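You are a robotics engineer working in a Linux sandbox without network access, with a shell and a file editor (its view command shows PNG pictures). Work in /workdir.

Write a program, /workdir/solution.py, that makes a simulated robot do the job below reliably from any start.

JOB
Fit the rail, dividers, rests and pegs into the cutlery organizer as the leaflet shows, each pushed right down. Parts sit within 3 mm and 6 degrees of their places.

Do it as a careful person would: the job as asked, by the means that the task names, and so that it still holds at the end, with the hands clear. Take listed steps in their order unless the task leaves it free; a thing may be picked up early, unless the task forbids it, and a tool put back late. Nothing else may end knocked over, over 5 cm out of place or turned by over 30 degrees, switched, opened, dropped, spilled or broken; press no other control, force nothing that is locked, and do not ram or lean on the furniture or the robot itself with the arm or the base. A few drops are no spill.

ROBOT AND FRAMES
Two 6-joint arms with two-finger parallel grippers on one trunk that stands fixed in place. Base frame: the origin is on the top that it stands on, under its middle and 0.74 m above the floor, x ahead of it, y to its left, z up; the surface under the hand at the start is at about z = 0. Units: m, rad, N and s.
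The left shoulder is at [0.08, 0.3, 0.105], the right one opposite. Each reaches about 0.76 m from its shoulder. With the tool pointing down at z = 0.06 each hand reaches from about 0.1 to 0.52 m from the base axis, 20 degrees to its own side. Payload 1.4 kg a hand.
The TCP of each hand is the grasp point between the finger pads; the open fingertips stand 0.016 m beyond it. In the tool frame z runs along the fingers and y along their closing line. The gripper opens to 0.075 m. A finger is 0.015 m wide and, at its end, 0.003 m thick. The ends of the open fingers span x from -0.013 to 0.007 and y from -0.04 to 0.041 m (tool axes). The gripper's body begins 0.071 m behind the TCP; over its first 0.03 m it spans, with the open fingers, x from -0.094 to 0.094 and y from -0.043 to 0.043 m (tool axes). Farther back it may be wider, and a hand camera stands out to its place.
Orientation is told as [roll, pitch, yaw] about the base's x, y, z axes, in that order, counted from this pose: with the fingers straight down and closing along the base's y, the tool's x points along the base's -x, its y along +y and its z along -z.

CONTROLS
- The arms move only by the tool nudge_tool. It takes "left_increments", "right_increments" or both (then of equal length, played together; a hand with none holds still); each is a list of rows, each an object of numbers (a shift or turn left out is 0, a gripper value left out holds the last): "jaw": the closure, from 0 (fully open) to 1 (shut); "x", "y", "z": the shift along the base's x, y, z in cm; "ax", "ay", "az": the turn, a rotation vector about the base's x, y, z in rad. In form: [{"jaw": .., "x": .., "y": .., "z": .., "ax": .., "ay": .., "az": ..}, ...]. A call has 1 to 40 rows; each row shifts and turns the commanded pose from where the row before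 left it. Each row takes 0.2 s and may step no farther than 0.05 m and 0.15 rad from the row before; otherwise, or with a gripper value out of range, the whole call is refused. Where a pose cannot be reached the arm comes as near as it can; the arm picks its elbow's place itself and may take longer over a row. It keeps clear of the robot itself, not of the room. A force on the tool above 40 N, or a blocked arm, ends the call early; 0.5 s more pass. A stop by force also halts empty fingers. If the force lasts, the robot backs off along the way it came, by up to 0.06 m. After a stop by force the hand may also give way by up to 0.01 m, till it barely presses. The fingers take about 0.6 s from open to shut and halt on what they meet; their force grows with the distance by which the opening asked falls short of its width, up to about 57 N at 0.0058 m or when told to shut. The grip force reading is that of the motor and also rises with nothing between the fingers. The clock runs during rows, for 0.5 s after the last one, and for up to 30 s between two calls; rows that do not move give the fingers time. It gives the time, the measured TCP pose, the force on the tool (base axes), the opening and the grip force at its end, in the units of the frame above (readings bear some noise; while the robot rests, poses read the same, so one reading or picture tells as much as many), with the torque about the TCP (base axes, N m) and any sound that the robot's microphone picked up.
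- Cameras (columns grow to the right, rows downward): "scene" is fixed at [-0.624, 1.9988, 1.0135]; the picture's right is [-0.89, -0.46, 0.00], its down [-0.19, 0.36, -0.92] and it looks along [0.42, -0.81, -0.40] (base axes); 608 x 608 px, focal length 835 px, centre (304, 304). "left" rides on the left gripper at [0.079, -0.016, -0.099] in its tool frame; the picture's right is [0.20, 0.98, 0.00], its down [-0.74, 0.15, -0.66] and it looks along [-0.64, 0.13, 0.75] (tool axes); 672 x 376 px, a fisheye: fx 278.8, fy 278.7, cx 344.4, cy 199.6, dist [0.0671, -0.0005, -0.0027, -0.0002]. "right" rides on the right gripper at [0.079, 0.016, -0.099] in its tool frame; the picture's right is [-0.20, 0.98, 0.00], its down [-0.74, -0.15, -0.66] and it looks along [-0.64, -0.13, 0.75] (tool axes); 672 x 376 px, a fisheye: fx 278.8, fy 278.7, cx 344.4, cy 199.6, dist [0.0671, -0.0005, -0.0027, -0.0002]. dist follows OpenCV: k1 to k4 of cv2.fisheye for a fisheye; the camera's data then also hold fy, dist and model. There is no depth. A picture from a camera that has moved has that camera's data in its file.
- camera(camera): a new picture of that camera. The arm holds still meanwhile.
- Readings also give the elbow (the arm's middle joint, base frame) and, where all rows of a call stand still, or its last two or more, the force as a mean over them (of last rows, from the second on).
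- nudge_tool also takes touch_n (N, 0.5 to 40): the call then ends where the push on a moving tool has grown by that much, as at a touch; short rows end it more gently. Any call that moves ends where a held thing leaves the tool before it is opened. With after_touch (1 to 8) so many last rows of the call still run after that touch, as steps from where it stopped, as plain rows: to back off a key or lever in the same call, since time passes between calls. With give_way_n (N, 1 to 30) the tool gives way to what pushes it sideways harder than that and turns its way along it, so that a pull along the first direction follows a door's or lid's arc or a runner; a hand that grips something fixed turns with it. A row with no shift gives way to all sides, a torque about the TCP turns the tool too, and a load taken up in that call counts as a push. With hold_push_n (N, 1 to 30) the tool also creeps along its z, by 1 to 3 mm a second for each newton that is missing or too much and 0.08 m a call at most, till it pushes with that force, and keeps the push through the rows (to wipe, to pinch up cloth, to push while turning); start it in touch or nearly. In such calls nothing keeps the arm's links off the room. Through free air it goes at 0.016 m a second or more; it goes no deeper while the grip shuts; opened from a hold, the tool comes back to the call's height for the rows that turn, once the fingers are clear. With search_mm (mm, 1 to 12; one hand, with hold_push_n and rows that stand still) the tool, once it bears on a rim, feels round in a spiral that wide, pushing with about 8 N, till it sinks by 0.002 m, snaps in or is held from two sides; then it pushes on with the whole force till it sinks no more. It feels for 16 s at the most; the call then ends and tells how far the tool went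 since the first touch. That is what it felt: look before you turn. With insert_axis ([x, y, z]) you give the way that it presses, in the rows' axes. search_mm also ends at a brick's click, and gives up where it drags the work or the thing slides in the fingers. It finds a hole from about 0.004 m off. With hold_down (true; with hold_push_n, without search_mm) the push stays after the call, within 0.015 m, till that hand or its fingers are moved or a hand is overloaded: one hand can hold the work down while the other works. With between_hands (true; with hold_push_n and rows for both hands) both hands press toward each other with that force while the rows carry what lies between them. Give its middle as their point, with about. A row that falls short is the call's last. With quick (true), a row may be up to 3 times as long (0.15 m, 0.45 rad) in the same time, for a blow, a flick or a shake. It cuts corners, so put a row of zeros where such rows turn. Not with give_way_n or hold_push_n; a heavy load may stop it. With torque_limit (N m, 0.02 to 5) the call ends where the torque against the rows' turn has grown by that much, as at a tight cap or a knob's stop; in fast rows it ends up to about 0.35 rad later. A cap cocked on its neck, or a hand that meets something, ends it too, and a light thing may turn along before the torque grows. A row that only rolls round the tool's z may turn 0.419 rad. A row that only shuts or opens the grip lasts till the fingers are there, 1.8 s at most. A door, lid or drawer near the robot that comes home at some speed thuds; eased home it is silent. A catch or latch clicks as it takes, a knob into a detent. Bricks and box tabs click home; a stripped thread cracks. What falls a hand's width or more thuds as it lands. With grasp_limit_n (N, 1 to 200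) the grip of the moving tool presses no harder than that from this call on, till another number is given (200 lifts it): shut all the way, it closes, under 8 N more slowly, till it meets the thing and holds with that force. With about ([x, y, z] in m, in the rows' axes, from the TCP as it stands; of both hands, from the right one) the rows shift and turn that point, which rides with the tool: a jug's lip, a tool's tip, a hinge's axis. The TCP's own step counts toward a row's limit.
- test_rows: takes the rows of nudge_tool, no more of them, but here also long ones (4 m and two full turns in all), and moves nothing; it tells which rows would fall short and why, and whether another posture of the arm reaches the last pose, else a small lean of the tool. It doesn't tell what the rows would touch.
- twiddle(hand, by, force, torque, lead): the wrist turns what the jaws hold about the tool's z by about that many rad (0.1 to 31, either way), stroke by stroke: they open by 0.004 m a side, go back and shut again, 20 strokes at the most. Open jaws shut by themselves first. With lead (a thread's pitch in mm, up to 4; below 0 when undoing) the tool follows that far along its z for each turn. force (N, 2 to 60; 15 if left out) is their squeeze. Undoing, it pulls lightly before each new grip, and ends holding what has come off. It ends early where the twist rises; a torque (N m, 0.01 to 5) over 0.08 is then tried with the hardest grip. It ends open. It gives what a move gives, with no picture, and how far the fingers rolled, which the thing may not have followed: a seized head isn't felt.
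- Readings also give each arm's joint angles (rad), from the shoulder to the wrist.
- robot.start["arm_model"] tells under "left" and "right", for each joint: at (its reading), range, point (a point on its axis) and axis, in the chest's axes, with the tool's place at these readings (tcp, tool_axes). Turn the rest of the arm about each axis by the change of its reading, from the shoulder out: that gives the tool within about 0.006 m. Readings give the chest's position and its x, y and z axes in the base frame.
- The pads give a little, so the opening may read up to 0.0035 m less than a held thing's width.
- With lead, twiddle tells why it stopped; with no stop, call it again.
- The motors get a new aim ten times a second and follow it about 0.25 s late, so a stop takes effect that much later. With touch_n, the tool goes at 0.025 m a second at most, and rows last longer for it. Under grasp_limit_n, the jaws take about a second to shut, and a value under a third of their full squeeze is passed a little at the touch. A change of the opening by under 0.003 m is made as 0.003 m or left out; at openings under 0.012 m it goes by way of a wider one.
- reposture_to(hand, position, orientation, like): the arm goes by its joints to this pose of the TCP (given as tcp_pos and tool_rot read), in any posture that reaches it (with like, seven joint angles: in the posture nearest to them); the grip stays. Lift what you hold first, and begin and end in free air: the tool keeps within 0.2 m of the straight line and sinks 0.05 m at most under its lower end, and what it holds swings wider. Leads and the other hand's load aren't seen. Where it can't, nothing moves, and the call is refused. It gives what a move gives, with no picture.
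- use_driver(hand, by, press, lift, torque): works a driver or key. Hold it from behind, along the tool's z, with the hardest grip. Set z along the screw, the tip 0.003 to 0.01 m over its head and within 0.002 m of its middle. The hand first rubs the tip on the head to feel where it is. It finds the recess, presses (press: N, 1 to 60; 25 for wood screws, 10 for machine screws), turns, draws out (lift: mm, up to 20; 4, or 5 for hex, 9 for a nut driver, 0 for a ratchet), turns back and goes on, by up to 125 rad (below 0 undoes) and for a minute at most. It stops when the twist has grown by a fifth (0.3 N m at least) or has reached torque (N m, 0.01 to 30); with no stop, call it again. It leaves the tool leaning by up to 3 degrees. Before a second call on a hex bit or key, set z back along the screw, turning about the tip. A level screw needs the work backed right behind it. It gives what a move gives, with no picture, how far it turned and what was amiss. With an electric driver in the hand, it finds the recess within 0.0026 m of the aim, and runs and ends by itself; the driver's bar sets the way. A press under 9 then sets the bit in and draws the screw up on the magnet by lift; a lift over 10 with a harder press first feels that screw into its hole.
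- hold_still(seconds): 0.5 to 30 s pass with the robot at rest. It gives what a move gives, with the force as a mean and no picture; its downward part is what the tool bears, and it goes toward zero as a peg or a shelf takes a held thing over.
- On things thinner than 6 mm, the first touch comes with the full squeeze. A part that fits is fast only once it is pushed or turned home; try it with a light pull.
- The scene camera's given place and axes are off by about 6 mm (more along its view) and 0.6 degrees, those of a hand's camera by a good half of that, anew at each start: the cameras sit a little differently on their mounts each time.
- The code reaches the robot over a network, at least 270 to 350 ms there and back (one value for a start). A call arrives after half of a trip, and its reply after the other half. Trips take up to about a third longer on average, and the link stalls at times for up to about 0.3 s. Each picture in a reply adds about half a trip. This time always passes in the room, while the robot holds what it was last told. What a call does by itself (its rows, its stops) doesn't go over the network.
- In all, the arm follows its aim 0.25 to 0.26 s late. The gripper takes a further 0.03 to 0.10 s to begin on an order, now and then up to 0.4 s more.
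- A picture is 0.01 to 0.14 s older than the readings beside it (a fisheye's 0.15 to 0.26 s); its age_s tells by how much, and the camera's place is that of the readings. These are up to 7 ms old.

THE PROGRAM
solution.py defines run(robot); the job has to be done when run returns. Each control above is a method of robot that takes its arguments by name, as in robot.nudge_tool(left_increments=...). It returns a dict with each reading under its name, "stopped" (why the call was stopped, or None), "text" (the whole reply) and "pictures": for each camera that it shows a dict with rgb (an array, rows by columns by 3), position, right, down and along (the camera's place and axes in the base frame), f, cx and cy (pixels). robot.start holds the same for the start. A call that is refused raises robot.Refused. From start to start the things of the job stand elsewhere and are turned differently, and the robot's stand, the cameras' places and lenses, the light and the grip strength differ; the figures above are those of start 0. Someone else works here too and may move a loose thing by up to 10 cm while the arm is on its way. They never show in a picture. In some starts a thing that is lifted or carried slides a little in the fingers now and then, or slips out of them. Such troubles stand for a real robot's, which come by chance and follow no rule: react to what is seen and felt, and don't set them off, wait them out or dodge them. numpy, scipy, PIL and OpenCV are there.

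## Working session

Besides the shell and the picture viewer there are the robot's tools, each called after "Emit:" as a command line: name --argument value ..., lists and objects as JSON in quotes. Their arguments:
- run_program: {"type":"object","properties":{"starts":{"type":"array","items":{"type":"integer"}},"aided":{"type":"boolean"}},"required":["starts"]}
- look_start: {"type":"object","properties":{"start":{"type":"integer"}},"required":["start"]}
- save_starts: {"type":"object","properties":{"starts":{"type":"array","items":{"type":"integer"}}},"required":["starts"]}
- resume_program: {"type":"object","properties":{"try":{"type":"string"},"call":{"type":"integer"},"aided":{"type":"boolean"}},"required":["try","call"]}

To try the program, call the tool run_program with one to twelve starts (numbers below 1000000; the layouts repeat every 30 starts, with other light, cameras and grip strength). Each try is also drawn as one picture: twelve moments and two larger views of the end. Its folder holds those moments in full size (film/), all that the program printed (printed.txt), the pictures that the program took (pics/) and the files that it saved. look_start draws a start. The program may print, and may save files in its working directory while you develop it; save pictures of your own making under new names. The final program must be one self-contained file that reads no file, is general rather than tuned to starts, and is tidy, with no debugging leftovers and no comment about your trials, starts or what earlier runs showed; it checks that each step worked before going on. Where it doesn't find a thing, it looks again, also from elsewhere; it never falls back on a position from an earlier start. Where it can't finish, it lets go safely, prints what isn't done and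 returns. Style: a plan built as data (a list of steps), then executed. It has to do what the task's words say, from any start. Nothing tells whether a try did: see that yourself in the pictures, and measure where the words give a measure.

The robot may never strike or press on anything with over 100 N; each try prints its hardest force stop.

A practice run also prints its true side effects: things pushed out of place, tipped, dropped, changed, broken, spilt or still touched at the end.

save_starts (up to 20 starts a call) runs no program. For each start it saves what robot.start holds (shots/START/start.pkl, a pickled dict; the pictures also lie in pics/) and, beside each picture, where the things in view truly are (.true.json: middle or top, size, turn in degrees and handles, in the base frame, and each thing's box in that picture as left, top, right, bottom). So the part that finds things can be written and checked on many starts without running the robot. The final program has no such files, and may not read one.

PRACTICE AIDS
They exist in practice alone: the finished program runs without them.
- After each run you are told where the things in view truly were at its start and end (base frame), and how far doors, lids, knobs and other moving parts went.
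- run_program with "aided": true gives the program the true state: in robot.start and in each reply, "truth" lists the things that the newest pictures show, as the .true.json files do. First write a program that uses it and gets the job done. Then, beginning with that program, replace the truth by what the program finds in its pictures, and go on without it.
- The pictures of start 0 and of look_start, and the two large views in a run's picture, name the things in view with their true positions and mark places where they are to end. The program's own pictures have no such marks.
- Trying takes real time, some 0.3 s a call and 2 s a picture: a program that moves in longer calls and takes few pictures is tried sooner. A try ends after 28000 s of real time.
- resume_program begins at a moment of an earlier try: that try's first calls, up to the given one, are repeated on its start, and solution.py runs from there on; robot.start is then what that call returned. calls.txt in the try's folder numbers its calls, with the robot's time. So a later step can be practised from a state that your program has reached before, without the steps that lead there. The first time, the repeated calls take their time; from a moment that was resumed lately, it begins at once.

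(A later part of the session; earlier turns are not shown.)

```bash
cd /workdir; cat src/h_plan.py; cat src/b_shapes.py
```

```text
# ---------------------------------------------------------------- grips and places

PLAY = 7 * MM
CLEAR = 40 * MM
LEG_COST = 6.0
HANDOVERS = 3
MEETING_LOW, MEETING_HIGH = (0.2, -0.15, 0.1, -math.pi, -0.4), (0.42, 0.15, 0.24, math.pi, 0.4)  # x, y, z, yaw, roll

Grip = collections.namedtuple("Grip", "tool width cost")

# One carry of a part. `places` are its seat, its origin and the stopovers, `to_go` the cost left from each.
# A part that has to change hands on the way has so many `handovers` left to try.
Leg = collections.namedtuple("Leg", "cost part hand grip places to_go handovers", defaults=[0])
SEAT, ORIGIN = 0, 1


def cost_of(leg):
    return leg.cost


def tool_at(x, z, yaw, tilt):
    """A tool pose in a part's frame: the TCP at x, z (mm), the wrist tilted toward the camera's side."""
    return flat(x * MM, 0, yaw, z * MM) @ turn(y=-tilt) @ DOWN


def tilt_cost(tilt):
    return ((tilt - 0.2) / 0.4) ** 2


def plate_grips(length, notches):
    """Grips on a plate's faces. The camera should see enough of the plate to tell where its far end is,
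    and an end or a notch, to tell if it slides."""
    def cost(x, ahead):
        shown = min(80, length / 2 - x * ahead)
        marked = any(15 < (mark - x) * ahead < 70 for mark in (-length / 2, *notches, length / 2))
        return 1.5 * ((length / 2 + abs(x)) / shown / 3) ** 2 + 4 * (not marked) + (x / 120) ** 2

    reach = length / 2 - 22
    return [Grip(tool_at(x, 35, yaw, tilt), 6 * MM, cost(x, -math.cos(yaw)) + tilt_cost(tilt))
            for x in np.linspace(-reach, reach, 1 + 2 * max(2, round(reach / 14)))
            if all(abs(x - notch) > 16 for notch in notches)
            for yaw in (0, math.pi) for tilt in (-0.3, -0.1, 0.05, 0.2, 0.35, 0.5, 0.62)]


def edge_grips(length, notches):
    """Grips on the two long edges of a plate that lies on its face, which leave room for the other hand."""
    faces = [shift(z=22 * MM) @ turn(x=angle * DEG) for angle in (-90, 90)]
    return [Grip(face @ tool_at(x, 14, math.pi * (x < 0), tilt), 44 * MM, (tilt / 0.2) ** 2)
            for x in (-70, -45, -16, 23, 45, 70) if abs(x) < length / 2 and all(abs(x - notch) > 9 for notch in notches)
            for face in faces for tilt in (-0.2, 0, 0.2, 0.4)]


def end_grip(z, tilt):
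    """A grip on a rest's two ends, from above or from its side; one halfway between stands a lying rest up."""
    return Grip(shift(0, -10 * MM * np.clip(tilt / 0.7, -1, 1)) @ tool_at(0, z, math.pi / 2, tilt), 45.6 * MM, 2)


def prong_grip(x, yaw, tilt):
    """A grip on a lying rest, from its underside to an outer prong, good only to move it to a better spot."""
    return Grip(shift(z=14.9 * MM) @ turn(x=90 * DEG) @ tool_at(x, 10.5, yaw, tilt), 29.8 * MM, 4 + tilt_cost(tilt))


TILTS = np.arange(-27, 28) * 0.075
GRIPS = {
    RAIL: plate_grips(368, SLOTS),
    LONG_DIVIDER: plate_grips(248, ()),
    SHORT_DIVIDER: plate_grips(73, ()),
    PEG: [Grip(tool_at(0, 52, 0, tilt), 17.8 * MM, min(tilt_cost(tilt), 4)) for tilt in TILTS],
    REST: [Grip(tool_at(x, z, 0, tilt), 17.8 * MM, tilt_cost(tilt) + (x / 12) ** 2 + (z - 23) / 8)
           for x in (-12, -6, 0, 6, 12) for z in (23, 27) for tilt in np.arange(-4, 8) * 0.1]
    + [end_grip(z, tilt) for z in (12, 18, 24) for tilt in TILTS]
    + [prong_grip(x, yaw, tilt) for x in (-19, 19) for yaw in (0, math.pi) for tilt in (0, 0.2, 0.4)],
}
EDGE_GRIPS = {
    RAIL: edge_grips(368, SLOTS),
    LONG_DIVIDER: edge_grips(248, [RAIL_Y]),
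    SHORT_DIVIDER: edge_grips(73, [-25.5]),
}


class Place:
    """A pose for a part of this shape, in a fixture or on the table.

    `gates` are the heights above it at which the part must pass a narrow spot on its way down,
    and `rise` is the height at which it is free.
    """

    def __init__(self, shape, fixture, local):
        self.shape, self.fixture, self.local = shape, fixture, local
        in_tray, pinned = fixture is not None and fixture.shape is TRAY, shape in PINNED
        self.rise = (RIM - FLOOR + 6 + PIN * pinned) * MM if in_tray else CLEAR
        if fixture is None:
            self.gates = []
        elif pinned:
            self.gates = [44 * MM, PIN * MM] if in_tray and shape is REST else [PIN * MM]
        elif in_tray:
            self.gates = [44 * MM] if shape is RAIL else [44 * MM, 22 * MM]
        else:
            self.gates = [15 * MM]

    @property
    def frame(self):
        return self.local if self.fixture is None else self.fixture.frame @ self.local

    def nearest_turn(self, frame):
        return min(self.shape.turns, key=lambda other: norm(self.frame @ other - frame))

    def holds(self, part):
        off = inverse(self.frame @ self.nearest_turn(part.frame)) @ part.frame
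        askew = norm(rotvec(off)) * (part.shape is not PEG)
        return part.parent is self.fixture and norm(off[:3, 3]) < 2.5 * MM and askew < 4 * DEG


class Planner:
    """Chooses the hand and the grip for a part, and stopovers where no single grip will do.

    It shuns tool poses like those in `failures`, at which something has gone wrong.
    """

    def __init__(self, bench):
        self.bench, self.room = bench, bench.room
        self.failures = {hand: [] for hand in bench.hands}

    def efforts(self, hand, part, places, grips):
        """How hard each grip is at each place and each of the part's turns; infinite where it can't be done."""
        frames = np.array([place.frame for place in places])
        tools = frames[:, None, None] @ part.shape.turns @ np.array([[grip.tool] for grip in grips])
        widths, rises = np.array([grip.width for grip in grips]), np.array([place.rise for place in places])
        aslant = abs(frames[:, 2, :3]).max(1) < 0.99
        result = np.full(tools.shape[:3], np.inf)
        index = np.argwhere((tools[..., 2, 2] < -0.4) & (abs(tools[..., 2, 1]) < 0.2 + 0.6 * aslant[:, None, None]))
        for chunk in np.array_split(index, 1 + len(index) // 300):
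            low = tools[tuple(chunk.T)]
            joints = hand.solve(np.array([low, low + np.multiply.outer(rises[chunk[:, 0]], shift(z=1) - shift())]))
            slack = hand.slack(joints).min(0)
            good = slack > 0.025
            if good.any():
                gap = self.room.gap(hand, joints[0, good], widths[chunk[good, 1]] + 2 * PLAY, skip=[part])
                cost = (0.1 / slack[good]) ** 2 + (low[good, 2, 1] / 0.1) ** 2
                cost += (7 * MM / (np.maximum(gap, 0) + 2 * MM)) ** 2 + 3 * np.maximum(-gap, 0) / MM
                cost += 2 * LEG_COST * hand.cramp(joints[:, good]).max(0)
                for failed in self.failures[hand]:
                    cost += LEG_COST * np.exp(-(((low[good] - failed) * (2, 2, 2, 50)) ** 2).sum((1, 2)))
                result[tuple(chunk[good].T)] = np.where(gap > -1.5 * MM, cost, np.inf)
        return result

    def table(self, part, places, wanted):
        """Efforts at the best turn, by place, hand and grip; grips that aren't wanted are left infinite."""
        grips = GRIPS[part.shape]
        result = np.full((len(places), *wanted.shape), np.inf)
        for k, hand in enumerate(self.room.hands):
            if wanted[k].any() and places:
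                chosen = list(itertools.compress(grips, wanted[k]))
                result[:, k, wanted[k]] = self.efforts(hand, part, places, chosen).min(2)
        return result + [grip.cost / 2 for grip in grips]

    def free(self, part, places):
        """Those of the places at which the part would be clear of all else."""
        def is_free(place):
            balls = np.hstack([carry(place.frame, part.shape.balls[:, :3]), part.shape.balls[:, 3:]])
            gap = self.room.ball_gaps(balls, self.room.solids([part, place.fixture])).min()
            on_table = (abs(balls[:, 1] - self.bench.middle) < TABLE_REACH).all()
            return on_table and gap > (8 if place.fixture else 18) * MM

        return list(filter(is_free, places))

    def table_spots(self, part, attitude):
        across = self.bench.middle + np.arange(-0.56, 0.57, 0.07)
        spots = grid((0.11, 0.16, 0.23, 0.3, 0.37), across, np.arange(0, 360, 45) * DEG)
        return self.free(part, [Place(part.shape, None, flat(*spot) @ attitude) for spot in spots])

    def stopovers(self, part):
        """Free holes for a part with a pin; free spots on the table for one that can stay as it lies or stands."""
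        places, shape = [], part.shape
        if shape in PINNED:
            yaws = np.arange(0, 180, 22.5 if shape is REST else 180) * DEG
            places += self.free(part, [Place(shape, self.bench.board, flat(x, y, yaw, z))
                                       for x, y, _, z in BOARD.holes for yaw in yaws])
        if shape not in PINNED or part.frame[2, 2] < 0.5:
            nearest = min(ATTITUDES[shape], key=lambda attitude: norm(attitude[2, :3] - part.frame[2, :3]))
            places += self.table_spots(part, nearest)
        return places

    def last_resorts(self, part):
        """Spots at which a held part can be laid on the table, however it lies in the fingers."""
        attitude = tool_at(0, 0, 0, 0.2) @ part.own
        lowest = (carry(attitude, part.shape.balls[:, :3])[:, 2] - part.shape.balls[:, 3]).min()
        return self.table_spots(part, shift(z=max(-lowest, 20 * MM)) @ attitude)

    @staticmethod
    def tolls(part, places):
        return np.array([2 * norm((place.frame - part.frame)[:2, 3]) + (place.fixture is None) for place in places])

    def first_leg(self, part, seat, stages):
        """The first leg of the cheapest way to the seat with up to so many legs; with no way, its cost is infinite."""
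        grips, places = GRIPS[part.shape], [seat, Place(part.shape, part.parent, part.own)]
        wanted = np.ones((len(self.room.hands), len(grips)), bool)
        efforts = self.table(part, places, wanted)
        if stages > 1:
            places += self.stopovers(part)
            wanted = wanted if stages > 2 else np.isfinite(efforts).any(0)
            efforts = np.concatenate([efforts, self.table(part, places[2:], wanted)])
        to_go = np.where(np.arange(len(places)) == SEAT, 0, np.inf)
        for _ in range(stages):
            costs = efforts + (efforts + to_go[:, None, None]).min(0) + LEG_COST
            to_go = np.minimum(to_go, costs.min((1, 2)) + self.tolls(part, places))
        side, number = np.unravel_index(costs[ORIGIN].argmin(), costs[ORIGIN].shape)
        hand, grip = self.room.hands[side], grips[number]
        best_turn = part.shape.turns[self.efforts(hand, part, [places[ORIGIN]], [grip]).argmin()]
        return Leg(to_go[ORIGIN], part, hand, grip._replace(tool=best_turn @ grip.tool), places, to_go)

    def pickup(self, part, seat):
        """The easiest leg that picks up a plate, however it lies, to hand it over."""
        grips, places = GRIPS[part.shape] + EDGE_GRIPS[part.shape], [seat, Place(part.shape, part.parent, part.own)]
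        efforts = np.array([self.efforts(hand, part, [places[ORIGIN]], grips).ravel() for hand in self.room.hands])
        costs = efforts + [grip.cost for grip in grips]
        side, number = np.unravel_index(costs.argmin(), costs.shape)
        return Leg(costs.min(), part, self.room.hands[side], grips[number], places, np.array([0, LEG_COST]), HANDOVERS)

    def meeting(self, leg):
        """The other hand's leg, and the joint angles at which this hand holds its plate upright for it."""
        part, giver, taker, grips = leg.part, leg.hand, self.room.other(leg.hand), GRIPS[leg.part.shape]
        *middles, yaws, rolls = self.bench.random.uniform(MEETING_LOW, MEETING_HIGH, (3000, 5)).T
        frames = turns(2, yaws) @ turns(0, rolls)
        frames[:, :3, 3] = np.transpose(middles)
        joints = giver.solve(frames @ inverse(part.own))
        good = np.flatnonzero((giver.slack(joints) > 0.15) & (giver.cramp(joints) == 0))[:300]
        good = good[self.room.gap(giver, joints[good], giver.opening, giver.load_balls(), [part]) >= FAR][:60]
        seating = self.efforts(taker, part, [leg.places[SEAT]], grips).ravel()
        onward = np.minimum(seating, 3 * LEG_COST) + [grip.cost for grip in grips]
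        options, back = [], HANDOVERS * np.isinf(seating).all()
        for k in good:
            places = [leg.places[SEAT], Place(part.shape, None, frames[k])]
            with self.room.beside(giver, joints[k]):
                costs = self.efforts(taker, part, [places[ORIGIN]], grips).ravel() + onward + 10 * frames[k, 2, 3]
            taking = Leg(costs.min(), part, taker, grips[costs.argmin()], places, np.array([0, np.inf]), back)
            options.append((taking, joints[k]))
        if not any(np.isfinite(option.cost) for option, _ in options):
            raise Trouble(f"the {part.name} can't be handed over")
        return min(options, key=lambda option: option[0].cost)

    def plan(self, parts, seat):
        """The first leg for whichever of these parts is easiest to bring to the seat."""
        for stages in (1, 2, 3):
            best = min((self.first_leg(part, seat, stages) for part in parts), key=cost_of)
            if best.cost < (stages + 1) * LEG_COST + 3 * stages - 1:
                break
        if not np.isfinite(best.cost) and seat.shape in EDGE_GRIPS:
            best = min((self.pickup(part, seat) for part in parts), key=cost_of)
        if not np.isfinite(best.cost):
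            raise Lost(self.bench.random.choice(parts), "can't be brought to its seat with any grip")
        return best

    def destination(self, leg):
        """Where to take the part as it now lies in the hand."""
        part, grip = leg.part, leg.grip._replace(tool=inverse(leg.part.own))
        costs = self.efforts(leg.hand, part, leg.places, [grip])[:, 0] + leg.to_go[:, None]
        places = leg.places
        for spares, toll in ((self.stopovers, 3), (self.last_resorts, 5)):
            if costs.min() > leg.cost + toll * LEG_COST and (spare := spares(part)):
                extra = self.efforts(leg.hand, part, spare, [grip])[:, 0] + self.tolls(part, spare)[:, None]
                places, costs = places + spare, np.vstack([costs, extra + leg.cost + (toll - 0.5) * LEG_COST])
        if not np.isfinite(costs.min()):
            raise Trouble(f"the {part.name} can't be set down as it is held")
        number, best_turn = np.unravel_index(costs.argmin(), costs.shape)
        return Place(part.shape, places[number].fixture, places[number].local @ part.shape.turns[best_turn])


# ---------------------------------------------------------------- shapes

class Shape:
    """A solid of boxes, upright rods and drilled holes, given in mm in its own frame.

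    A box is (x0, x1, y0, y1, z0, z1), a rod (x, y, radius, z0, z1), a hole (x, y, radius, z).
    `tone` names the picture channel in which the solid stands out. A part that is carried has
    `balls` (x, y, z, radius) that outline it, and looks the same at each of `turns` turns about z.
    """

    def __init__(self, boxes=(), rods=(), holes=(), tone="wood", balls=(), turns=1):
        self.boxes = np.array(boxes, float).reshape(-1, 3, 2) * MM
        self.rods = np.array(rods, float).reshape(-1, 5) * MM
        self.holes = np.array(holes, float).reshape(-1, 4) * MM
        self.balls = np.array(balls, float).reshape(-1, 4) * MM
        self.tone, self.turns = tone, np.array([turn(z=2 * math.pi * k / turns) for k in range(turns)])
        staves = [[(x - r * a, x + r * a), (y - r * b, y + r * b), (z0, z1)]
                  for x, y, r, z0, z1 in self.rods for a, b in ((0.92, 0.38), (0.7, 0.7), (0.38, 0.92))]
        self.solids = np.concatenate([self.boxes, np.reshape(staves, (-1, 3, 2))])
        self.low, self.high = self.solids[:, :, 0].min(0), self.solids[:, :, 1].max(0)
        self.corners, self.middle = grid(*zip(self.low, self.high)), (self.low + self.high) / 2
        self.edges = self._box_edges()

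    def contains(self, points):
        inside = (points[:, None] > self.solids[:, :, 0]) & (points[:, None] < self.solids[:, :, 1])
        return inside.all(2).any(1)

    def _box_edges(self):
        """Points on the outer edges: place, direction, the two faces' normals and the spacing."""
        axes, found = np.eye(3), [np.zeros((0, 13))]
        for box, axis, ends in itertools.product(self.boxes, range(3), itertools.product((0, 1), repeat=2)):
            length = box[axis, 1] - box[axis, 0]
            count = max(1, round(length / (1.5 * MM)))
            across = [k for k in range(3) if k != axis]
            points = np.zeros((count, 3))
            points[:, axis] = box[axis, 0] + (np.arange(count) + 0.5) * length / count
            points[:, across] = box[across, ends]
            first, second = (axes[k] * (2 * end - 1) for k, end in zip(across, ends))
            for way in (first + second, first - second, second - first):
                points = points[~self.contains(points + 0.2 * MM * way)]
            tail = np.concatenate([axes[axis], first, second, [length / count]])
            found.append(np.hstack([points, np.tile(tail, (len(points), 1))]))
        return np.vstack(found)

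    def outline(self, eye, up):
        """Edge points that face `eye`: place, step along the edge, and the way to its brighter side."""
        edges = [self.edges]
        angles = np.arange(32) * math.pi / 16
        ring = np.stack([np.cos(angles), np.sin(angles), 0 * angles], 1)
        tangent = np.cross(UP, ring)
        for x, y, radius, z0, z1 in self.rods:
            for z, end in ((z0, -1), (z1, 1)):
                edges.append(np.hstack([(x, y, z) + radius * ring, tangent, ring,
                                        np.tile([0, 0, end, radius * math.pi / 16], (32, 1))]))
        places, ways, first, second, steps = np.split(np.vstack(edges), [3, 6, 9, 12], axis=1)
        sight = unit(eye - places)
        facing = np.stack([(sight * first).sum(1), (sight * second).sum(1)], 1)
        faces_up = np.stack([first @ up, second @ up], 1) > 0.7
        seen = facing > 0.03
        loose = len(self.balls) > 0
        lit = seen & faces_up & (seen[:, ::-1] | (not loose)) if self.tone == "wood" else seen & ~seen[:, ::-1]
        bright = -(lit[:, :1] * second + lit[:, 1:] * first)
        keep = seen.any(1) & ((places[:, 2] > 1 * MM) | loose)
        parts = [(places[keep], (ways * steps)[keep], bright[keep])]
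        for x, y, radius, z0, z1 in self.rods:
            offset = eye[:2] - (x, y)
            if norm(offset) > 1.5 * radius:
                heights = np.arange(z0 + MM, z1, 1.5 * MM)
                for side in (-1, 1):
                    angle = math.atan2(offset[1], offset[0]) + side * math.acos(radius / norm(offset))
                    out = np.tile([math.cos(angle), math.sin(angle), 0], (len(heights), 1))
                    parts.append(((x, y, 0) + radius * out + heights[:, None] * UP, 0 * out + 1.5 * MM * UP, -out))
        for x, y, radius, z in self.holes:
            parts.append(((x, y, z) + radius * ring, tangent * radius * math.pi / 6, ring))
        return [np.vstack(column) for column in zip(*parts)]

    def hides(self, points, eye):
        """Which of the points this solid hides from the eye."""
        hidden = crosses(points, eye, np.stack([self.low, self.high], 1)[None])
        hidden[hidden] = crosses(points[hidden], eye, self.solids)
        return hidden

    def distance(self, points, limit):
        """How far the points are from this solid; a rough figure where that is over the limit."""
        result = norms(points - np.clip(points, self.low, self.high))
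        near = result < limit
        close = points[near][:, None]
        outside = close - np.clip(close, self.solids[:, :, 0], self.solids[:, :, 1])
        result[near] = np.sqrt(np.einsum("nbk,nbk->nb", outside, outside).min(1))
        return result


class Fingertips:
    """The outline of the two open fingers, as the hand's camera sees it, in the tool frame."""

    tone = "dark"

    def __init__(self, corners, opening):
        corners = np.array(corners, float) * MM + (0, opening / 2, 0)
        places = np.concatenate([np.linspace(a, b, 41)[1::2] for a, b in zip(corners, corners[1:])])
        steps = np.repeat(np.diff(corners, axis=0) / 20, 20, axis=0)
        inward = unit(corners[[0, -1]].mean(0) - places)
        self.parts = [np.vstack([part, part * (1, -1, 1)]) for part in (places, steps, inward)]

    def outline(self, eye, up):
        return self.parts

    def hides(self, points, eye):
        return np.zeros(len(points), bool)


def crosses(points, eye, boxes):
    """Whether the line from each point to the eye passes through one of the boxes."""
    sight = eye - points
    sight = 1 / np.where(abs(sight) < 1e-9, 1e-9, sight)
    enter, leave = np.zeros((len(points), len(boxes))), 1.0
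    for k in range(3):
        a = (boxes[:, k, 0] + 0.25 * MM - points[:, k, None]) * sight[:, k, None]
        b = (boxes[:, k, 1] - 0.25 * MM - points[:, k, None]) * sight[:, k, None]
        enter, leave = np.maximum(enter, np.minimum(a, b)), np.minimum(leave, np.maximum(a, b))
    return (enter < leave).any(1)


def between(start, end, gaps, width=7.2):
    """The stretches that remain of start..end when gaps are cut at these places."""
    marks = [start] + [gap + side * width / 2 for gap in gaps for side in (-1, 1)] + [end]
    return list(zip(marks[::2], marks[1::2]))


def plate(length, notches, open_upward, tone="wood"):
    """A plate along x, 6 mm thick and 44 mm high, with its origin in the middle of its lower edge."""
    whole, cut = ((0, 22), (22, 44)) if open_upward else ((22, 44), (0, 22))
    end = length / 2
    boxes = [(-end, end, -2.9, 2.9, *whole)] + [(*piece, -2.9, 2.9, *cut) for piece in between(-end, end, notches)]
    border = [(3 - end, 0, 41, 3), (3 - end, 0, 3, 3), (end - 3, 0, 3, 3), (end - 3, 0, 41, 3)]
    return Shape(boxes, tone=tone, balls=along(border, 7))


# The tray's frame is that of the leaflet's view from above: x to the right, y toward the rail.
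FLOOR, RIM, RAIL_Y = 15.2, 59.0, 62.0
SLOTS = (-122.0, -64.0, -6.0, 56.0, 118.0)
GRID = {(row, column): (22.5 + 44 * column, 35.5 - 44 * row) for row in range(4) for column in range(4)}
REST_HOLES = ((-152.5, 10.0), (-93.0, 10.0), (-35.0, 10.0))
TRAY = Shape(
    [(-191, 191, -131, 131, 0, FLOOR), (-191, 191, 125.2, 131, 0, RIM), (-191, 191, -131, -125.2, 0, RIM),
     (-191, -185.5, -131, 131, 0, RIM), (185.5, 191, -131, 131, 0, RIM)]
    + [(*piece, 120.2, 125.2, 0, RIM) for piece in between(-185.5, 185.5, SLOTS)]
    + [(*piece, -125.2, -120.2, 0, RIM) for piece in between(-185.5, 185.5, SLOTS[:3])]
    + [(*wall, *piece, 0, RIM) for wall in ((-185.5, -180.3), (180.3, 185.5))
       for piece in between(-125.2, 125.2, [RAIL_Y])],
    holes=[(x, y, 4.1, FLOOR) for x, y in (*GRID.values(), *REST_HOLES)])

# The rack that holds the long plates, and the board with the holder of the short ones.
RACK_SLOTS = (-60, -20, 20, 60)
RACK = Shape([(-90, 90, -80, 80, 0, 6)]
             + [(*bar, *piece, 0, 20.8) for bar in ((-90, -70), (70, 90))
                for piece in between(-80, 80, RACK_SLOTS, 9.5)])
BOARD_TOP = 15.7
PEG_HOLES = tuple(itertools.product((-45, 10), (-55, 0, 55)))
BOARD = Shape([(-130, 35, -90, 90, 0, BOARD_TOP), (40, 130, -90, 90, 0, 6)]
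              + [(75, 115, *piece, 0, 20.7) for piece in between(-90, 90, (-35, 35), 9.7)],
              holes=[(x, y, 4.6, BOARD_TOP) for x, y in PEG_HOLES + ((-105, 60), (-105, 0), (-105, -60))])

# Pegs and rests have their origin where the pin leaves the body.
PIN = 10
RAIL = plate(368, SLOTS, True, "cherry")
LONG_DIVIDER = plate(248, [RAIL_Y], False)
SHORT_DIVIDER = plate(73, [-25.5], False)
PIN_BALL = (0, 0, 3 - PIN, 3)
PEG = Shape(rods=[(0, 0, 8.9, 0, 61.7), (0, 0, 7, 1, 65.8)], tone="walnut", turns=24,
            balls=[PIN_BALL] + [(0, 0, z, 9) for z in range(4, 62, 8)])
REST = Shape([(-22.8, 22.8, -8.9, 8.9, 0, 19.7)] + [(x - 2.9, x + 2.9, -8.9, 8.9, 0, 29.8) for x in (-19.9, 0, 19.9)],
             tone="walnut", turns=2,
             balls=[PIN_BALL] + [(x, y, z, 3) for x in (-20, -10, 0, 10, 20) for y in (-6, 6) for z in (3, 27)])
PINNED = (PEG, REST)
FINGERTIPS = Fingertips([(7, 10.8, -20), (7, 7.3, -11.6), (6.6, 2.8, 15.8), (6.6, 0, 15.8), (-4.4, 0, 15.8),
                         (-18.5, 0.45, 2), (-30.6, 0.45, -16)], 75.1 * MM)
```

```bash
cd /workdir; sed -n 255,348p src/g_bench.py; cat dev/x8.py dev/trace.py dev/drop.py dev/t_drops.py dev/lib.py dev/show.py
```

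```text
        return [(thing.shape, np.eye(4))] + [(part.shape, part.own) for part in self.things if part.parent is thing]

    def fit(self, view, thing, upset=0, lead=np.eye(4)):
        """Fit the thing and what it holds, allowing for an upset of this covariance round a move by `lead`."""
        back = inverse(view.hand.camera.frame)
        guess, jacobian = self.belief.relation(view.hand.camera, thing)
        doubt = self.belief.doubt(jacobian) + adjoint(guess) @ (GRAIN + upset) @ adjoint(guess).T
        guess = guess @ lead
        others = [(other.shape, other.frame) for other in self.things if thing not in (other, other.parent)]
        screens = [(shape, back @ frame) for shape, frame in others + self.room.robot]
        fit = fit_model(view, self.model(thing), guess, doubt, back[:3, 2], screens)
        fit.upset, fit.lead = upset, lead
        fit.news = jacobian, doubt, twist(fit.frame @ inverse(guess)), fit.information
        return fit

    def accept(self, thing, fit, least):
        if fit.support < least or fit.count < 25 or fit.cost > 40:
            return False
        thing.blur(fit.upset)
        self.belief.absorb(*fit.news)
        thing.error = thing.error @ fit.lead
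        return True

    def see(self, view, thing, *upsets, least=0.45):
        """Correct the thing's pose by the picture; an upset is believed only if it fits clearly better."""
        best = self.fit(view, thing)
        for upset in upsets:
            if not best.sure and (wider := self.fit(view, thing, upset)).beats(best):
                best = wider
        return self.accept(thing, best, least)

    def see_ground(self, view, fixture, strict=True):
        """Take the camera's bearings from this fixture, or from any in view if there is none."""
        if fixture is None:
            for other in (self.tray, self.rack, self.board):
                fit = self.fit(view, other)
                if fit.count > 200:
                    self.accept(other, fit, 0.6)
        elif not self.see(view, fixture, NUDGED):
            view.hand.tool.blur(30 * WANDER)
            if not self.see(view, fixture, 4 * NUDGED) and strict:
                raise Lost(fixture)

    def choose(self, view, thing, suppose, guesses, least):
        """Let `suppose` put the thing at each of the guesses in turn, and keep the best if it fits."""
        def trial(guess):
            suppose(guess)
            return self.fit(view, thing)

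        def worth(guess):
            fit = trial(guess)
            freedom = np.linalg.slogdet(np.eye(6) + fit.information @ fit.news[1])[1]
            return fit.merit + 0.3 * view.tint(self.model(thing), fit.frame) - 0.004 * freedom

        saved = self.belief.save()
        fit = trial(max(guesses, key=worth))
        if fit.count > PLAIN and self.accept(thing, fit, least):
            return True
        self.belief.restore(saved)
        return False

    def recognise(self, view, thing, guesses, least):
        """Try the thing at rough poses taken from this picture, each as (fixture under it, pose, whether tumbled)."""
        def suppose(guess):
            fixture, frame, tumbled = guess
            local = inverse(fixture.frame) @ frame if fixture else frame
            thing.put(fixture, local, stirred(thing.shape, frame, tumbled, 30, 100))
            seen, jacobian = self.belief.relation(view.hand.camera, thing)
            middle = carry(seen, thing.shape.middle)
            across = unit(np.cross(middle, (0, 1, 0)))
            sight = pose(middle, np.stack([across, np.cross(unit(middle), across), unit(middle)], 1))
            size = norm(thing.shape.high - thing.shape.low) / MM
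            blob = spread(2 + 300 / size + 10 * tumbled, (2 + size / 70, 2 + size / 70, 100), sight)
            self.belief.absorb(jacobian, self.belief.doubt(jacobian) + GRAIN, np.zeros(6), inverse(blob))

        return self.choose(view, thing, suppose, guesses, least)

    def see_load(self, view, grip):
        """Measure how a held part lies: as thought, slid a little, or after all as gripped. False if none of these."""
        part, axes = view.hand.load, view.hand.slide_axes()
        still, rivals = self.fit(view, part), []
        if still.count <= PLAIN:
            return True
        if not still.sure:
            before = self.belief.relation(view.hand.camera, part)[0] @ axes
            for far, degrees, across, down in SLIPS[part.shape in PINNED:]:
                slip = axes @ shift(z=far * MM) @ inverse(axes)
                fit = self.fit(view, part, spread((0, degrees, 0), (across, 0, down), axes), slip)
                if far == 0 or (inverse(before) @ fit.frame @ axes)[2, 3] > 3 * MM:
                    rivals.append(fit)
            if (part.own @ grip.tool)[2, 3] > 3 * MM:
                unslip = inverse(grip.tool @ part.own)
                rivals.append(self.fit(view, part, spread((0, 1, 0), (0.7, 0, 0.7), axes), unslip))
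        best = max((fit for fit in rivals if fit.beats(still)), key=lambda fit: fit.merit, default=still)

import pickle
def run(robot):
    b=Bench(robot); rng=np.random.default_rng(0); out=[]
    for h in b.hands:
        h.play([np.append(h.aim[0], h.home[1:]), h.home], pace=0.8)
    for h in b.hands[::-1]:
      h.play([np.array([-0.6*h.side,-0.15,0,-0.4,0,0])],pause=2); h.reset_aim()
      def sample():
        while True:
            p=np.array([rng.uniform(-0.06,0.22),h.side*rng.uniform(-0.05,0.2),rng.uniform(0.015,0.11)])
            T=pose(p)@turn(z=rng.uniform(-3.2,3.2))@turn(y=rng.uniform(-0.9,0.9))@DOWN
            j=h._joints_for(T)
            if h.slack(j)<0.03 or h.cramp(j)>0: continue
            g,f,u=h.balls(j,0.04,NO_BALLS); B=np.vstack([g,f])
            d=(MAST.distance(B[:,:3],1)-B[:,3]).min()
            if 0<d<0.07: return j
      for k in range(500 if h.side<0 else 250):
        j=sample(); path=np.linspace(h.aim,j,7); path[1:6]+=np.outer([0.5,0.9,1,0.9,0.5],(0,-0.25,-0.3,0.2,0,0))
        P=h.read_pose(path)
        rows=[dict(zip(("x","y","z","ax","ay","az"),map(float,(*(100*(b_[:3,3]-a[:3,3])),*rotvec(b_@inverse(a)))))) for a,b_ in zip(P,P[1:])]
        try: r=robot.test_rows(**{h.name+'_increments':rows}); out.append((h.name,j,r['text']))
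        except robot.Refused as e: out.append((h.name,j,'REFUSED '+str(e)))
      h.play([h.home],pause=2)
    pickle.dump(out,open('out.pkl','wb'))
    for n,j,t in out[:6]: print(t[:300])


# ---- development trace (not part of the final program)
import pickle, time, traceback
np.set_printoptions(precision=1,suppress=True,linewidth=200)
LOG=[]; MOVES=[]; STATE=dict(bench=None,calls=0,t=0,truth=None)
OUT=open('trace.txt','w')
def say(*a): print('[%d t%.0f p%d]'%(STATE['calls'],STATE['t'],len(LOG)-1),*a,flush=True,file=OUT)
class Spy:
    def __init__(s,r): s.r=r; s.start=r.start; s.Refused=r.Refused; STATE['truth']=r.start.get('truth')
    def __getattr__(s,n):
        f=getattr(s.r,n)
        def g(**k):
            STATE['calls']+=1; o=f(**k); STATE['t']=o.get('time',STATE['t']); STATE['truth']=o.get('truth',STATE['truth'])
            if o.get('stopped') or 'sound' in o.get('text','') or 'out of reach' in o.get('text',''): say('STOP/SOUND',o.get('stopped'),[l for l in o['text'].split('\n') if not l.startswith(('left_','right_','chest','time'))][:4])
            return o
        return g
def snap(b,h): return dict(mount=h.camera.own,cam=h.camera.frame,things=[(t.name,t.frame) for t in b.things])
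_picture=Bench.picture
def picture(s,h,reply=None):
    v=_picture(s,h,reply); STATE['bench']=s
    LOG.append(dict(hand=h.name,jpg=cv2.imencode('.png',v.rgb.astype(np.uint8))[1],data=dict(f=v.focal[0],fy=v.focal[1],cx=v.centre[0],cy=v.centre[1],dist=v.dist),opening=h.opening,joints=h.joints,truth=STATE['truth'],fits=[],call=STATE['calls'],load=s.things.index(h.load) if h.load else None,**snap(s,h)))
    v.entry=LOG[-1]; return v
Bench.picture=picture
_fit=Bench.fit
def fit(s,v,t,upset=0,lead=np.eye(4)):
    f=_fit(s,v,t,upset,lead); f.view=v; f.guess=s.belief.relation(v.hand.camera,t)[0]
    v.entry['fits'].append(dict(thing=s.things.index(t),guess=f.guess,frame=f.frame,doubt=f.news[1],support=f.support,count=f.count,cost=f.cost,wide=np.ndim(upset)>0,parents=[s.things.index(u.parent) if u.parent in s.things else None for u in s.things],**snap(s,v.hand))); return f
Bench.fit=fit
_accept=Bench.accept
def accept(s,t,f,least):
    ok=_accept(s,t,f,least); d=twist(inverse(f.guess)@f.frame)
    say('   fit %s %.2f n%d c%.0f'%(t.name,f.support,f.count,f.cost),np.r_[d[3:]*1000,np.degrees(d[:3])],'WIDE' if np.ndim(f.upset) else '','' if ok else 'REJECT')
    f.view.entry.update(snap(s,f.view.hand)); return ok
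Bench.accept=accept
_play=Hand.play
def play(s,path=(),**k):
    before=s.joints
    try: _play(s,path,**k)
    finally: MOVES.append(dict(hand=s.name,before=before,path=np.array(path),aim=s.aim,joints=s.joints,force=s.force,opening=s.opening,call=STATE['calls'],load=s.load.name if s.load else None))
Hand.play=play
def traced(cls,name,fmt=lambda *a,**k:''):
    f=getattr(cls,name)
    def g(s,*a,**k):
        say(name,fmt(*a,**k))
        try: return f(s,*a,**k)
        except Trouble as e: say('TROUBLE in',name,e); raise
    setattr(cls,name,g)
traced(Bench,'find_fixture',lambda t,h:'%s %s'%(t.name,h[:2,3]*1000)); traced(Bench,'find_part',lambda t:'%s %s'%(t.name,t.frame[:3,3]*1000)); traced(Bench,'examine',lambda t,n:n*1000)
_fp=Bench.footprint
def fp(s,v,t):
    r=_fp(s,v,t); say('   footprint %s %.2f'%(t.name,r[0]),r[1][:2,3]*1000,'%.0f'%(yaw_of(r[1])/DEG)); return r
Bench.footprint=fp
def off(h,place): return (misfit(h.load,place.frame)@place.frame[:3,:3]*1000).ravel()
traced(Job,'fit',lambda st:'=========== '+st.name)
traced(Job,'pick',lambda l:'%s %s cost %.1f at %s tool %s tilt %.2f'%(l.part.name,l.hand.name,l.cost,l.part.frame[:3,3]*1000,l.grip.tool[:3,3]*1000,math.acos(-l.grip.tool[2,2])))
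traced(Job,'insert',lambda h,p:'%s %s'%(p.fixture.name if p.fixture else None,p.frame[:3,3]*1000))
def after(cls,name,fmt):
    f=getattr(cls,name)
    def g(s,*a,**k):
        r=f(s,*a,**k); say(name,fmt(s,r,*a,**k)); return r
    setattr(cls,name,g)
after(Job,'watch',lambda s,r,h,p:'%s F%s w%.1f'%(off(h,p),h.force,h.opening*1000))
after(Job,'thread',lambda s,r,h,p,se,g,b:'gate %.0f try %s read %s F%s lag %.0f %s'%(g*1000,se.offset*1000,off(h,p),h.force,h.lag()[1]*1000,'met %s %s'%(r[0].ravel()*1000,r[1]) if r else 'free'))
_feel=Bench.feel_load
def feel(h,e): say('FEEL %.1f'%(e*1000)); _feel(h,e)
Bench.feel_load=staticmethod(feel); traced(Bench,'find_load')
traced(Search,'jammed',lambda o,e:'JAM')
after(Job,'pick',lambda s,r,l:'done, slid %s w%.1f'%(twist(l.part.own@l.grip.tool)*[57,57,57,1000,1000,1000],l.hand.opening*1000))
after(Planner,'destination',lambda s,r,l:'%s %s'%(r.fixture.name if r.fixture else None,r.frame[:3,3]*1000))
after(Bench,'examine',lambda s,r,t,p:'-> %s %s %s tilt %.0f'%(r,t.parent and t.parent.name,t.frame[:3,3]*1000,math.acos(min(1,t.frame[2,2]))/DEG))
after(Job,'inspect',lambda s,r:[a.name for a,b in r]); traced(Job,'inspect'); traced(Job,'put'); traced(Bench,'find',lambda t,p:t.name); traced(Job,'back_off'); traced(Planner,'plan')
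_back=Job.back_off
def back(s):
    STATE['troubles']=STATE.get('troubles',0)+1
    if STATE['troubles']>LIMIT: raise RuntimeError('development limit')
    _back(s)
Job.back_off=back; LIMIT=10
def dump():
    pickle.dump(LOG,open('log.pkl','wb')); pickle.dump(MOVES,open('moves.pkl','wb'))
    for t in STATE['bench'].things: say('END',t.name,(carry(t.frame,(t.shape.low+t.shape.high)/2)*1000),'yaw %.1f tilt %.1f'%(yaw_of(t.frame)/DEG,math.acos(min(1,t.frame[2,2]))/DEG))
    print('cpu %.0f'%time.process_time(),'pictures',len(LOG),'troubles',STATE.get('troubles',1)-1,'jams',open('trace.txt').read().count('JAM'))
_run=run
NAMES={RAIL:'cross rail',LONG_DIVIDER:'long divider',SHORT_DIVIDER:'short divider',PEG:'dish peg',REST:'cutlery rest'}
def judge(robot):
    T=robot.camera(camera='scene').get('truth')
    if not T: return
    T=T+[u for e in LOG[-3:] for u in e['truth']]
    pickle.dump(T,open('end.pkl','wb'))
    t=[t for t in T if t['name']=='cutlery organizer'][0]; F=inverse(flat(*t['centre'][:2],t['yaw']*DEG)); bad=[]; worst=[0,0]
    for st in PLAN:
        C=[(norm(carry(F,u['centre'])[:2]*1000-(st.x,st.y)),u) for u in T if u['name']==NAMES[st.shape]]
        if not C: bad.append(st.name+'?'); continue
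        d,u=min(C,key=lambda c:c[0]); a=0 if st.shape is PEG else abs((u['yaw']-t['yaw']-st.yaw+90)%180-90); z=u['centre'][2]*1000-{PEG:43,REST:25}.get(st.shape,37)
        if d>3 or a>5 or abs(z)>1.5: bad.append('%s(%.0f,%.0f,%.0f)'%(st.name,d,a,z))
        else: worst=np.maximum(worst,(d,a))
    print('JUDGE','OK' if not bad else 'BAD '+' '.join(bad[:4])+' n%d'%len(bad),worst)
def run(robot):
    try:
        try: _run(Spy(robot))
        finally: judge(robot)
    except Exception as e: say(traceback.format_exc()); print('CRASH',repr(e))
    finally: dump()

# ---- development: deliberate drops
import zlib
DROP=dict(armed=False,rng=None)
_play2=Hand.play
def play2(s,path=(),**k):
    if DROP['armed'] and s.load is not None and k.get('pause')==2 and len(path)>5:
        DROP['armed']=False; n=int(DROP['rng'].uniform(0.15,1.0)**0.7*len(path)); n=max(3,min(n,len(path)))
        _nudge=s.nudge
        def nudge(rows,**o):
            rows[-1]['jaw']=1-(s.opening+0.008)/FULL_OPENING; return _nudge(rows,**o)
        if n>40: _play2(s,path[:n-30]); path=path[n-30:]; n=30
        s.nudge=nudge
        try: _play2(s,path[:n])
        except Trouble: pass
        finally: del s.nudge
        _play2(s,jaw=0,pause=4); s.reset_aim(); say('DROPPED',s.load.name,'row',n,len(path),s.load.frame[:3,3]*1000,'tilt %.0f'%(math.acos(s.load.frame[2,2])/DEG)); raise Trouble('dropped')
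    return _play2(s,path,**k)
Hand.play=play2
def seed(robot): DROP['rng']=np.random.default_rng(zlib.crc32(np.asarray(robot.start['pictures']['left']['rgb']).tobytes()))
def report(b,part):
    m=carry(part.frame,part.shape.middle); T=[t for t in STATE['truth'] if t['name']==NAMES[part.shape]]
    t=min(T,key=lambda t:norm(t['centre']-m)) if T else None
    return '%s %s yaw %.0f tilt %.0f | true %s'%(part.name,m*1000,yaw_of(part.frame)/DEG,math.acos(np.clip(part.frame[2,2],-1,1))/DEG,t and (np.array(t['centre'])*1000,t['yaw'],t['tilt']))
_fpl=Bench.find_plate
def fpl(s,part):
    first=len(LOG); last=part.frame; FALLS.append(dict(part=s.things.index(part),last=last,first=first)); say('find_plate')
    try: _fpl(s,part); say('find_plate ->',report(s,part)); print('found',len(LOG)-first,report(s,part))
    except Trouble as e: print('not found',part.name); raise
    finally: FALLS[-1]['end']=len(LOG); pickle.dump(FALLS,open('falls.pkl','wb'))
FALLS=[]; Bench.find_plate=fpl

_fitj=Job.fit
def fitj(s,step):
    DROP['armed']=step in DROP['steps']; _fitj(s,step); print('done',step.name,STATE['calls']) if step in DROP['steps'] else None
Job.fit=fitj
traced(Job,'hand_over',lambda l:'%s %s'%(l.part.name,l.hand.name)); traced(Job,'grasp',lambda l:'%s %s tool %s'%(l.part.name,l.hand.name,l.grip.tool[:3,3]*1000))
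after(Planner,'meeting',lambda s,r,l:'cost %.0f at %s'%(r[0].cost,r[0].places[1].frame[:3,3]*1000))
after(Job,'hand_over',lambda s,r,l:print('handed over') or 'done')
PLAN=PLAN[:6]; LIMIT=22
_run3=run
def run(robot):
    seed(robot); DROP['steps']=[PLAN[k] for k in DROP['rng'].choice(6,3,replace=False)]; _run3(robot)
import sys,glob,pickle,json,time,os
import numpy as np,cv2
np.set_printoptions(precision=3,suppress=True,linewidth=170)
for _f in sorted(glob.glob('/workdir/src/*.py')): exec(compile(open(_f).read(),_f,'exec'))
sys.path.insert(0,'/workdir/dev')
from mont import mont
def loadpic(f):
    j=json.load(open(f[:-4]+'.json')); j['rgb']=cv2.imread(f)[...,::-1]; return Picture(j)
def overlay(pic,items,k=1.5,gamma=0.75,crop=None,label=None):
    im=(255*(pic.rgb[...,::-1]/255.)**gamma).astype(np.uint8); im=np.ascontiguousarray(im)
    cs,_=cv2.findContours(pic.blind,cv2.RETR_LIST,cv2.CHAIN_APPROX_NONE); cv2.drawContours(im,cs,-1,(160,80,0),1)
    im=cv2.resize(im,None,fx=k,fy=k,interpolation=cv2.INTER_CUBIC)
    for it in items:
        shape,frame,col=it[:3]; up=it[3] if len(it)>3 else frame[:3,2]; scr=it[4] if len(it)>4 else ()
        c=Contour(pic,shape if isinstance(shape,list) else [(shape,np.eye(4))],frame,up,scr,700)
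        for (u,v),sg in zip((pic.project(carry(frame,c.places))+0.5)*k-0.5,c.signed):
            cv2.circle(im,(int(round(u)),int(round(v))),1 if k>=2 else 0,col,-1)
            if k<2: im[int(round(v)):int(round(v))+2,int(round(u))]=col
    if crop: x0,y0,x1,y1=[int(v*k) for v in crop]; im=im[y0:y1,x0:x1].copy()
    if label: cv2.putText(im,label,(5,15),0,0.5,(0,255,255),1)
    return im
def ortho(pic,frame,org,ex,ey,xr,yr,res=0.4,grid=10,gamma=0.75):
    """rectify on a plane of the object frame (mm)"""
    xs=np.arange(xr[0],xr[1],res); ys=np.arange(yr[1],yr[0],-res)
    X,Y=np.meshgrid(xs,ys); P=(np.array(org)+X[...,None]*np.array(ex)+Y[...,None]*np.array(ey))*MM
    m=pic.project(carry(frame,P)).astype(np.float32)
    im=cv2.remap(np.ascontiguousarray((255*(pic.rgb[...,::-1]/255.)**gamma).astype(np.uint8)),m[...,0],m[...,1],cv2.INTER_CUBIC)
    for x in np.arange(np.ceil(xr[0]/grid),xr[1]/grid)*grid:
        u=int(round((x-xr[0])/res))
        if round(x/grid)%2==0: cv2.putText(im,'%d'%round(x),(u-12,12),0,0.35,(0,255,255))
        for y in np.arange(np.ceil(yr[0]/grid),yr[1]/grid)*grid:
            cv2.circle(im,(u,int(round((yr[1]-y)/res))),1,(0,0,255),-1)
    for y in np.arange(np.ceil(yr[0]/grid),yr[1]/grid)*grid:
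        if round(y/grid)%2==0: cv2.putText(im,'%d'%round(y),(0,int(round((yr[1]-y)/res))+4),0,0.35,(0,255,255))
    return im

I4=np.eye(4)
def tune(build,v0,views,sig=3.0,reaches=(5,4,3,2.5,2,1.5,1.5),names=None,start=None):
    """build(v)->model; views: list of [pic, frame, doubt, up, screens]; refines v and the frames"""
    from scipy.spatial import cKDTree
    v=np.array(v0,float); n=len(v); G=[w[1].copy() for w in views]
    for w,f in zip(views,start or []): w[1]=f
    for reach in reaches:
        M=build(v); Ms=[build(v+1e-3*np.eye(n)[k]) for k in range(n)]
        A=np.diag(np.ones(n)/np.array(sig)**2); b=-A@(v-v0); keep=[]; sup=[]
        for w,g in zip(views,G):
            pic,fr,D,up,scr=w[:5]
            c=Contour(pic,M,fr,up,scr,900)
            if len(c.places)<12: keep.append(None); continue
            px,nr,mo=c.at(fr); off,cl=pic.find_edges(px,nr,c.signed,c.layer,reach)
            Jp=np.einsum('ni,nij->nj',nr,mo); Jv=np.zeros((len(px),n))
            for k,m in enumerate(Ms):
                pl=np.vstack([carry(l,sh.outline(inverse(fr@l)[:3,3],inverse(fr@l)[:3,:3]@up)[0]) for sh,l in m])
                d,i=cKDTree(pl).query(c.places); Jv[:,k]=np.where(d<1e-5,((pic.project(carry(fr,pl[i]))-px)*nr).sum(1)/1e-3,0)
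            W=cl/(1+(off/(0.45*reach))**2)**2/(0.25*reach)**2*0.3; Pi=np.linalg.inv(D)
            App=Jp.T@(Jp*W[:,None])+Pi; Apv=Jp.T@(Jv*W[:,None]); bp=Jp.T@(W*off)-Pi@twist(fr@inverse(g))
            K=np.linalg.solve(App,Apv); A+=Jv.T@(Jv*W[:,None])-Apv.T@K; b+=Jv.T@(W*off)-K.T@bp; keep.append((np.linalg.solve(App,bp),K))
            sup.append(np.mean(np.minimum(2*cl,1)*np.exp(-0.5*(off/0.6)**2)))
        dv=np.linalg.solve(A,b); v+=dv
        for w,k in zip(views,keep):
            if k is not None: w[1]=untwist(k[0]-k[1]@dv)@w[1]
    sd=np.sqrt(np.diag(np.linalg.inv(A)))
    print('support',np.round(np.percentile(sup,[0,10,50,100]),2)); print(' '.join('%s=%.2f(%.2f)'%(names[i] if names else i,v[i],sd[i]) for i in range(n)))
    return v
from lib import *
SH={'organizer':TRAY,'rack':RACK,'board':BOARD,'rail':RAIL,'long divider':LONG_DIVIDER,'short divider':SHORT_DIVIDER,'peg':PEG,'rest':REST}
def rundir(run): return '/workdir/runs/%s_start%s'%tuple(run.split('_'))
def load(run,f='log'): return pickle.load(open(rundir(run)+f'/{f}.pkl','rb'))
def pic(e):
    d=dict(e['data'],rgb=cv2.imdecode(e['jpg'],1)); p=Picture(d); p.cover_gripper(e['mount'],e['opening']); return p
class N: pass
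def view(e,cam=None):
    h=N(); h.camera=N(); h.camera.own=e['mount']; h.camera.frame=e['cam'] if cam is None else cam; h.opening=e['opening']
    return View(h,dict(e['data'],rgb=cv2.imdecode(e['jpg'],1)))
def draw(L,i,k=1.3,crop=None,lines=True):
    e=L[i]; p=pic(e); C=inverse(e['cam'])
    al=[(SH[n],C@f) for n,f in e['things'] if f[2,3]>-0.5]
    return overlay(p,[(s,f,(0,255,0) if j<3 else(0,0,255),C[:3,2],al[:j]+al[j+1:]) for j,(s,f) in enumerate(al)] if lines else [],k=k,crop=crop,label=str(i))
def model_of(f):
    T=f['things']; k=f['thing']; return [(SH[T[k][0]],I4)]+[(SH[n],inverse(T[k][1])@g) for (n,g),p in zip(T,f['parents']) if p==k]
def screens_of(f):
    T=f['things']; k=f['thing']; C=inverse(f['cam']); return [(SH[n],C@g) for j,((n,g),p) in enumerate(zip(T,f['parents'])) if j!=k and p!=k]
def backing(e,f,k=1.0,crop=None,label=''):
    p=pic(e); C=inverse(f['cam']); c=Contour(p,model_of(f),f['frame'],C[:3,2],screens_of(f),900)
    im=overlay(p,[],k=k)
    if len(c.places)>=12:
        px,nr,_=c.at(f['frame']); off,cl=p.find_edges(px,nr,c.signed,c.layer,1.2); s=np.minimum(2*cl,1)*np.exp(-0.5*(off/0.6)**2)
        for (u,v),q,sg in zip((px+0.5)*k-0.5,s,c.signed): cv2.circle(im,(int(round(u)),int(round(v))),1,(0,255,0) if q>0.5 else (0,0,255) if sg else (255,0,255),-1)
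    if crop: x0,y0,x1,y1=[int(v*k) for v in crop]; im=im[y0:y1,x0:x1].copy()
    cv2.putText(im,'%s %.2f n%d'%(label,f['support'],f['count']),(5,15),0,0.5,(0,255,255),1); return im
if __name__=='__main__':
    L=load(sys.argv[1]); print(len(L))
    k=float(sys.argv[2]); crop=eval(os.environ.get('CROP','None'))
    one=lambda i: backing(L[int(i.split(':')[0])],L[int(i.split(':')[0])]['fits'][int(i.split(':')[1])],k,crop,i) if ':' in i else draw(L,int(i.rstrip('r')),k,crop,not i.endswith('r'))
    mont([one(i) for i in sys.argv[3:]],'/workdir/pics/a.png',int(os.environ.get('COLS',2)))
```

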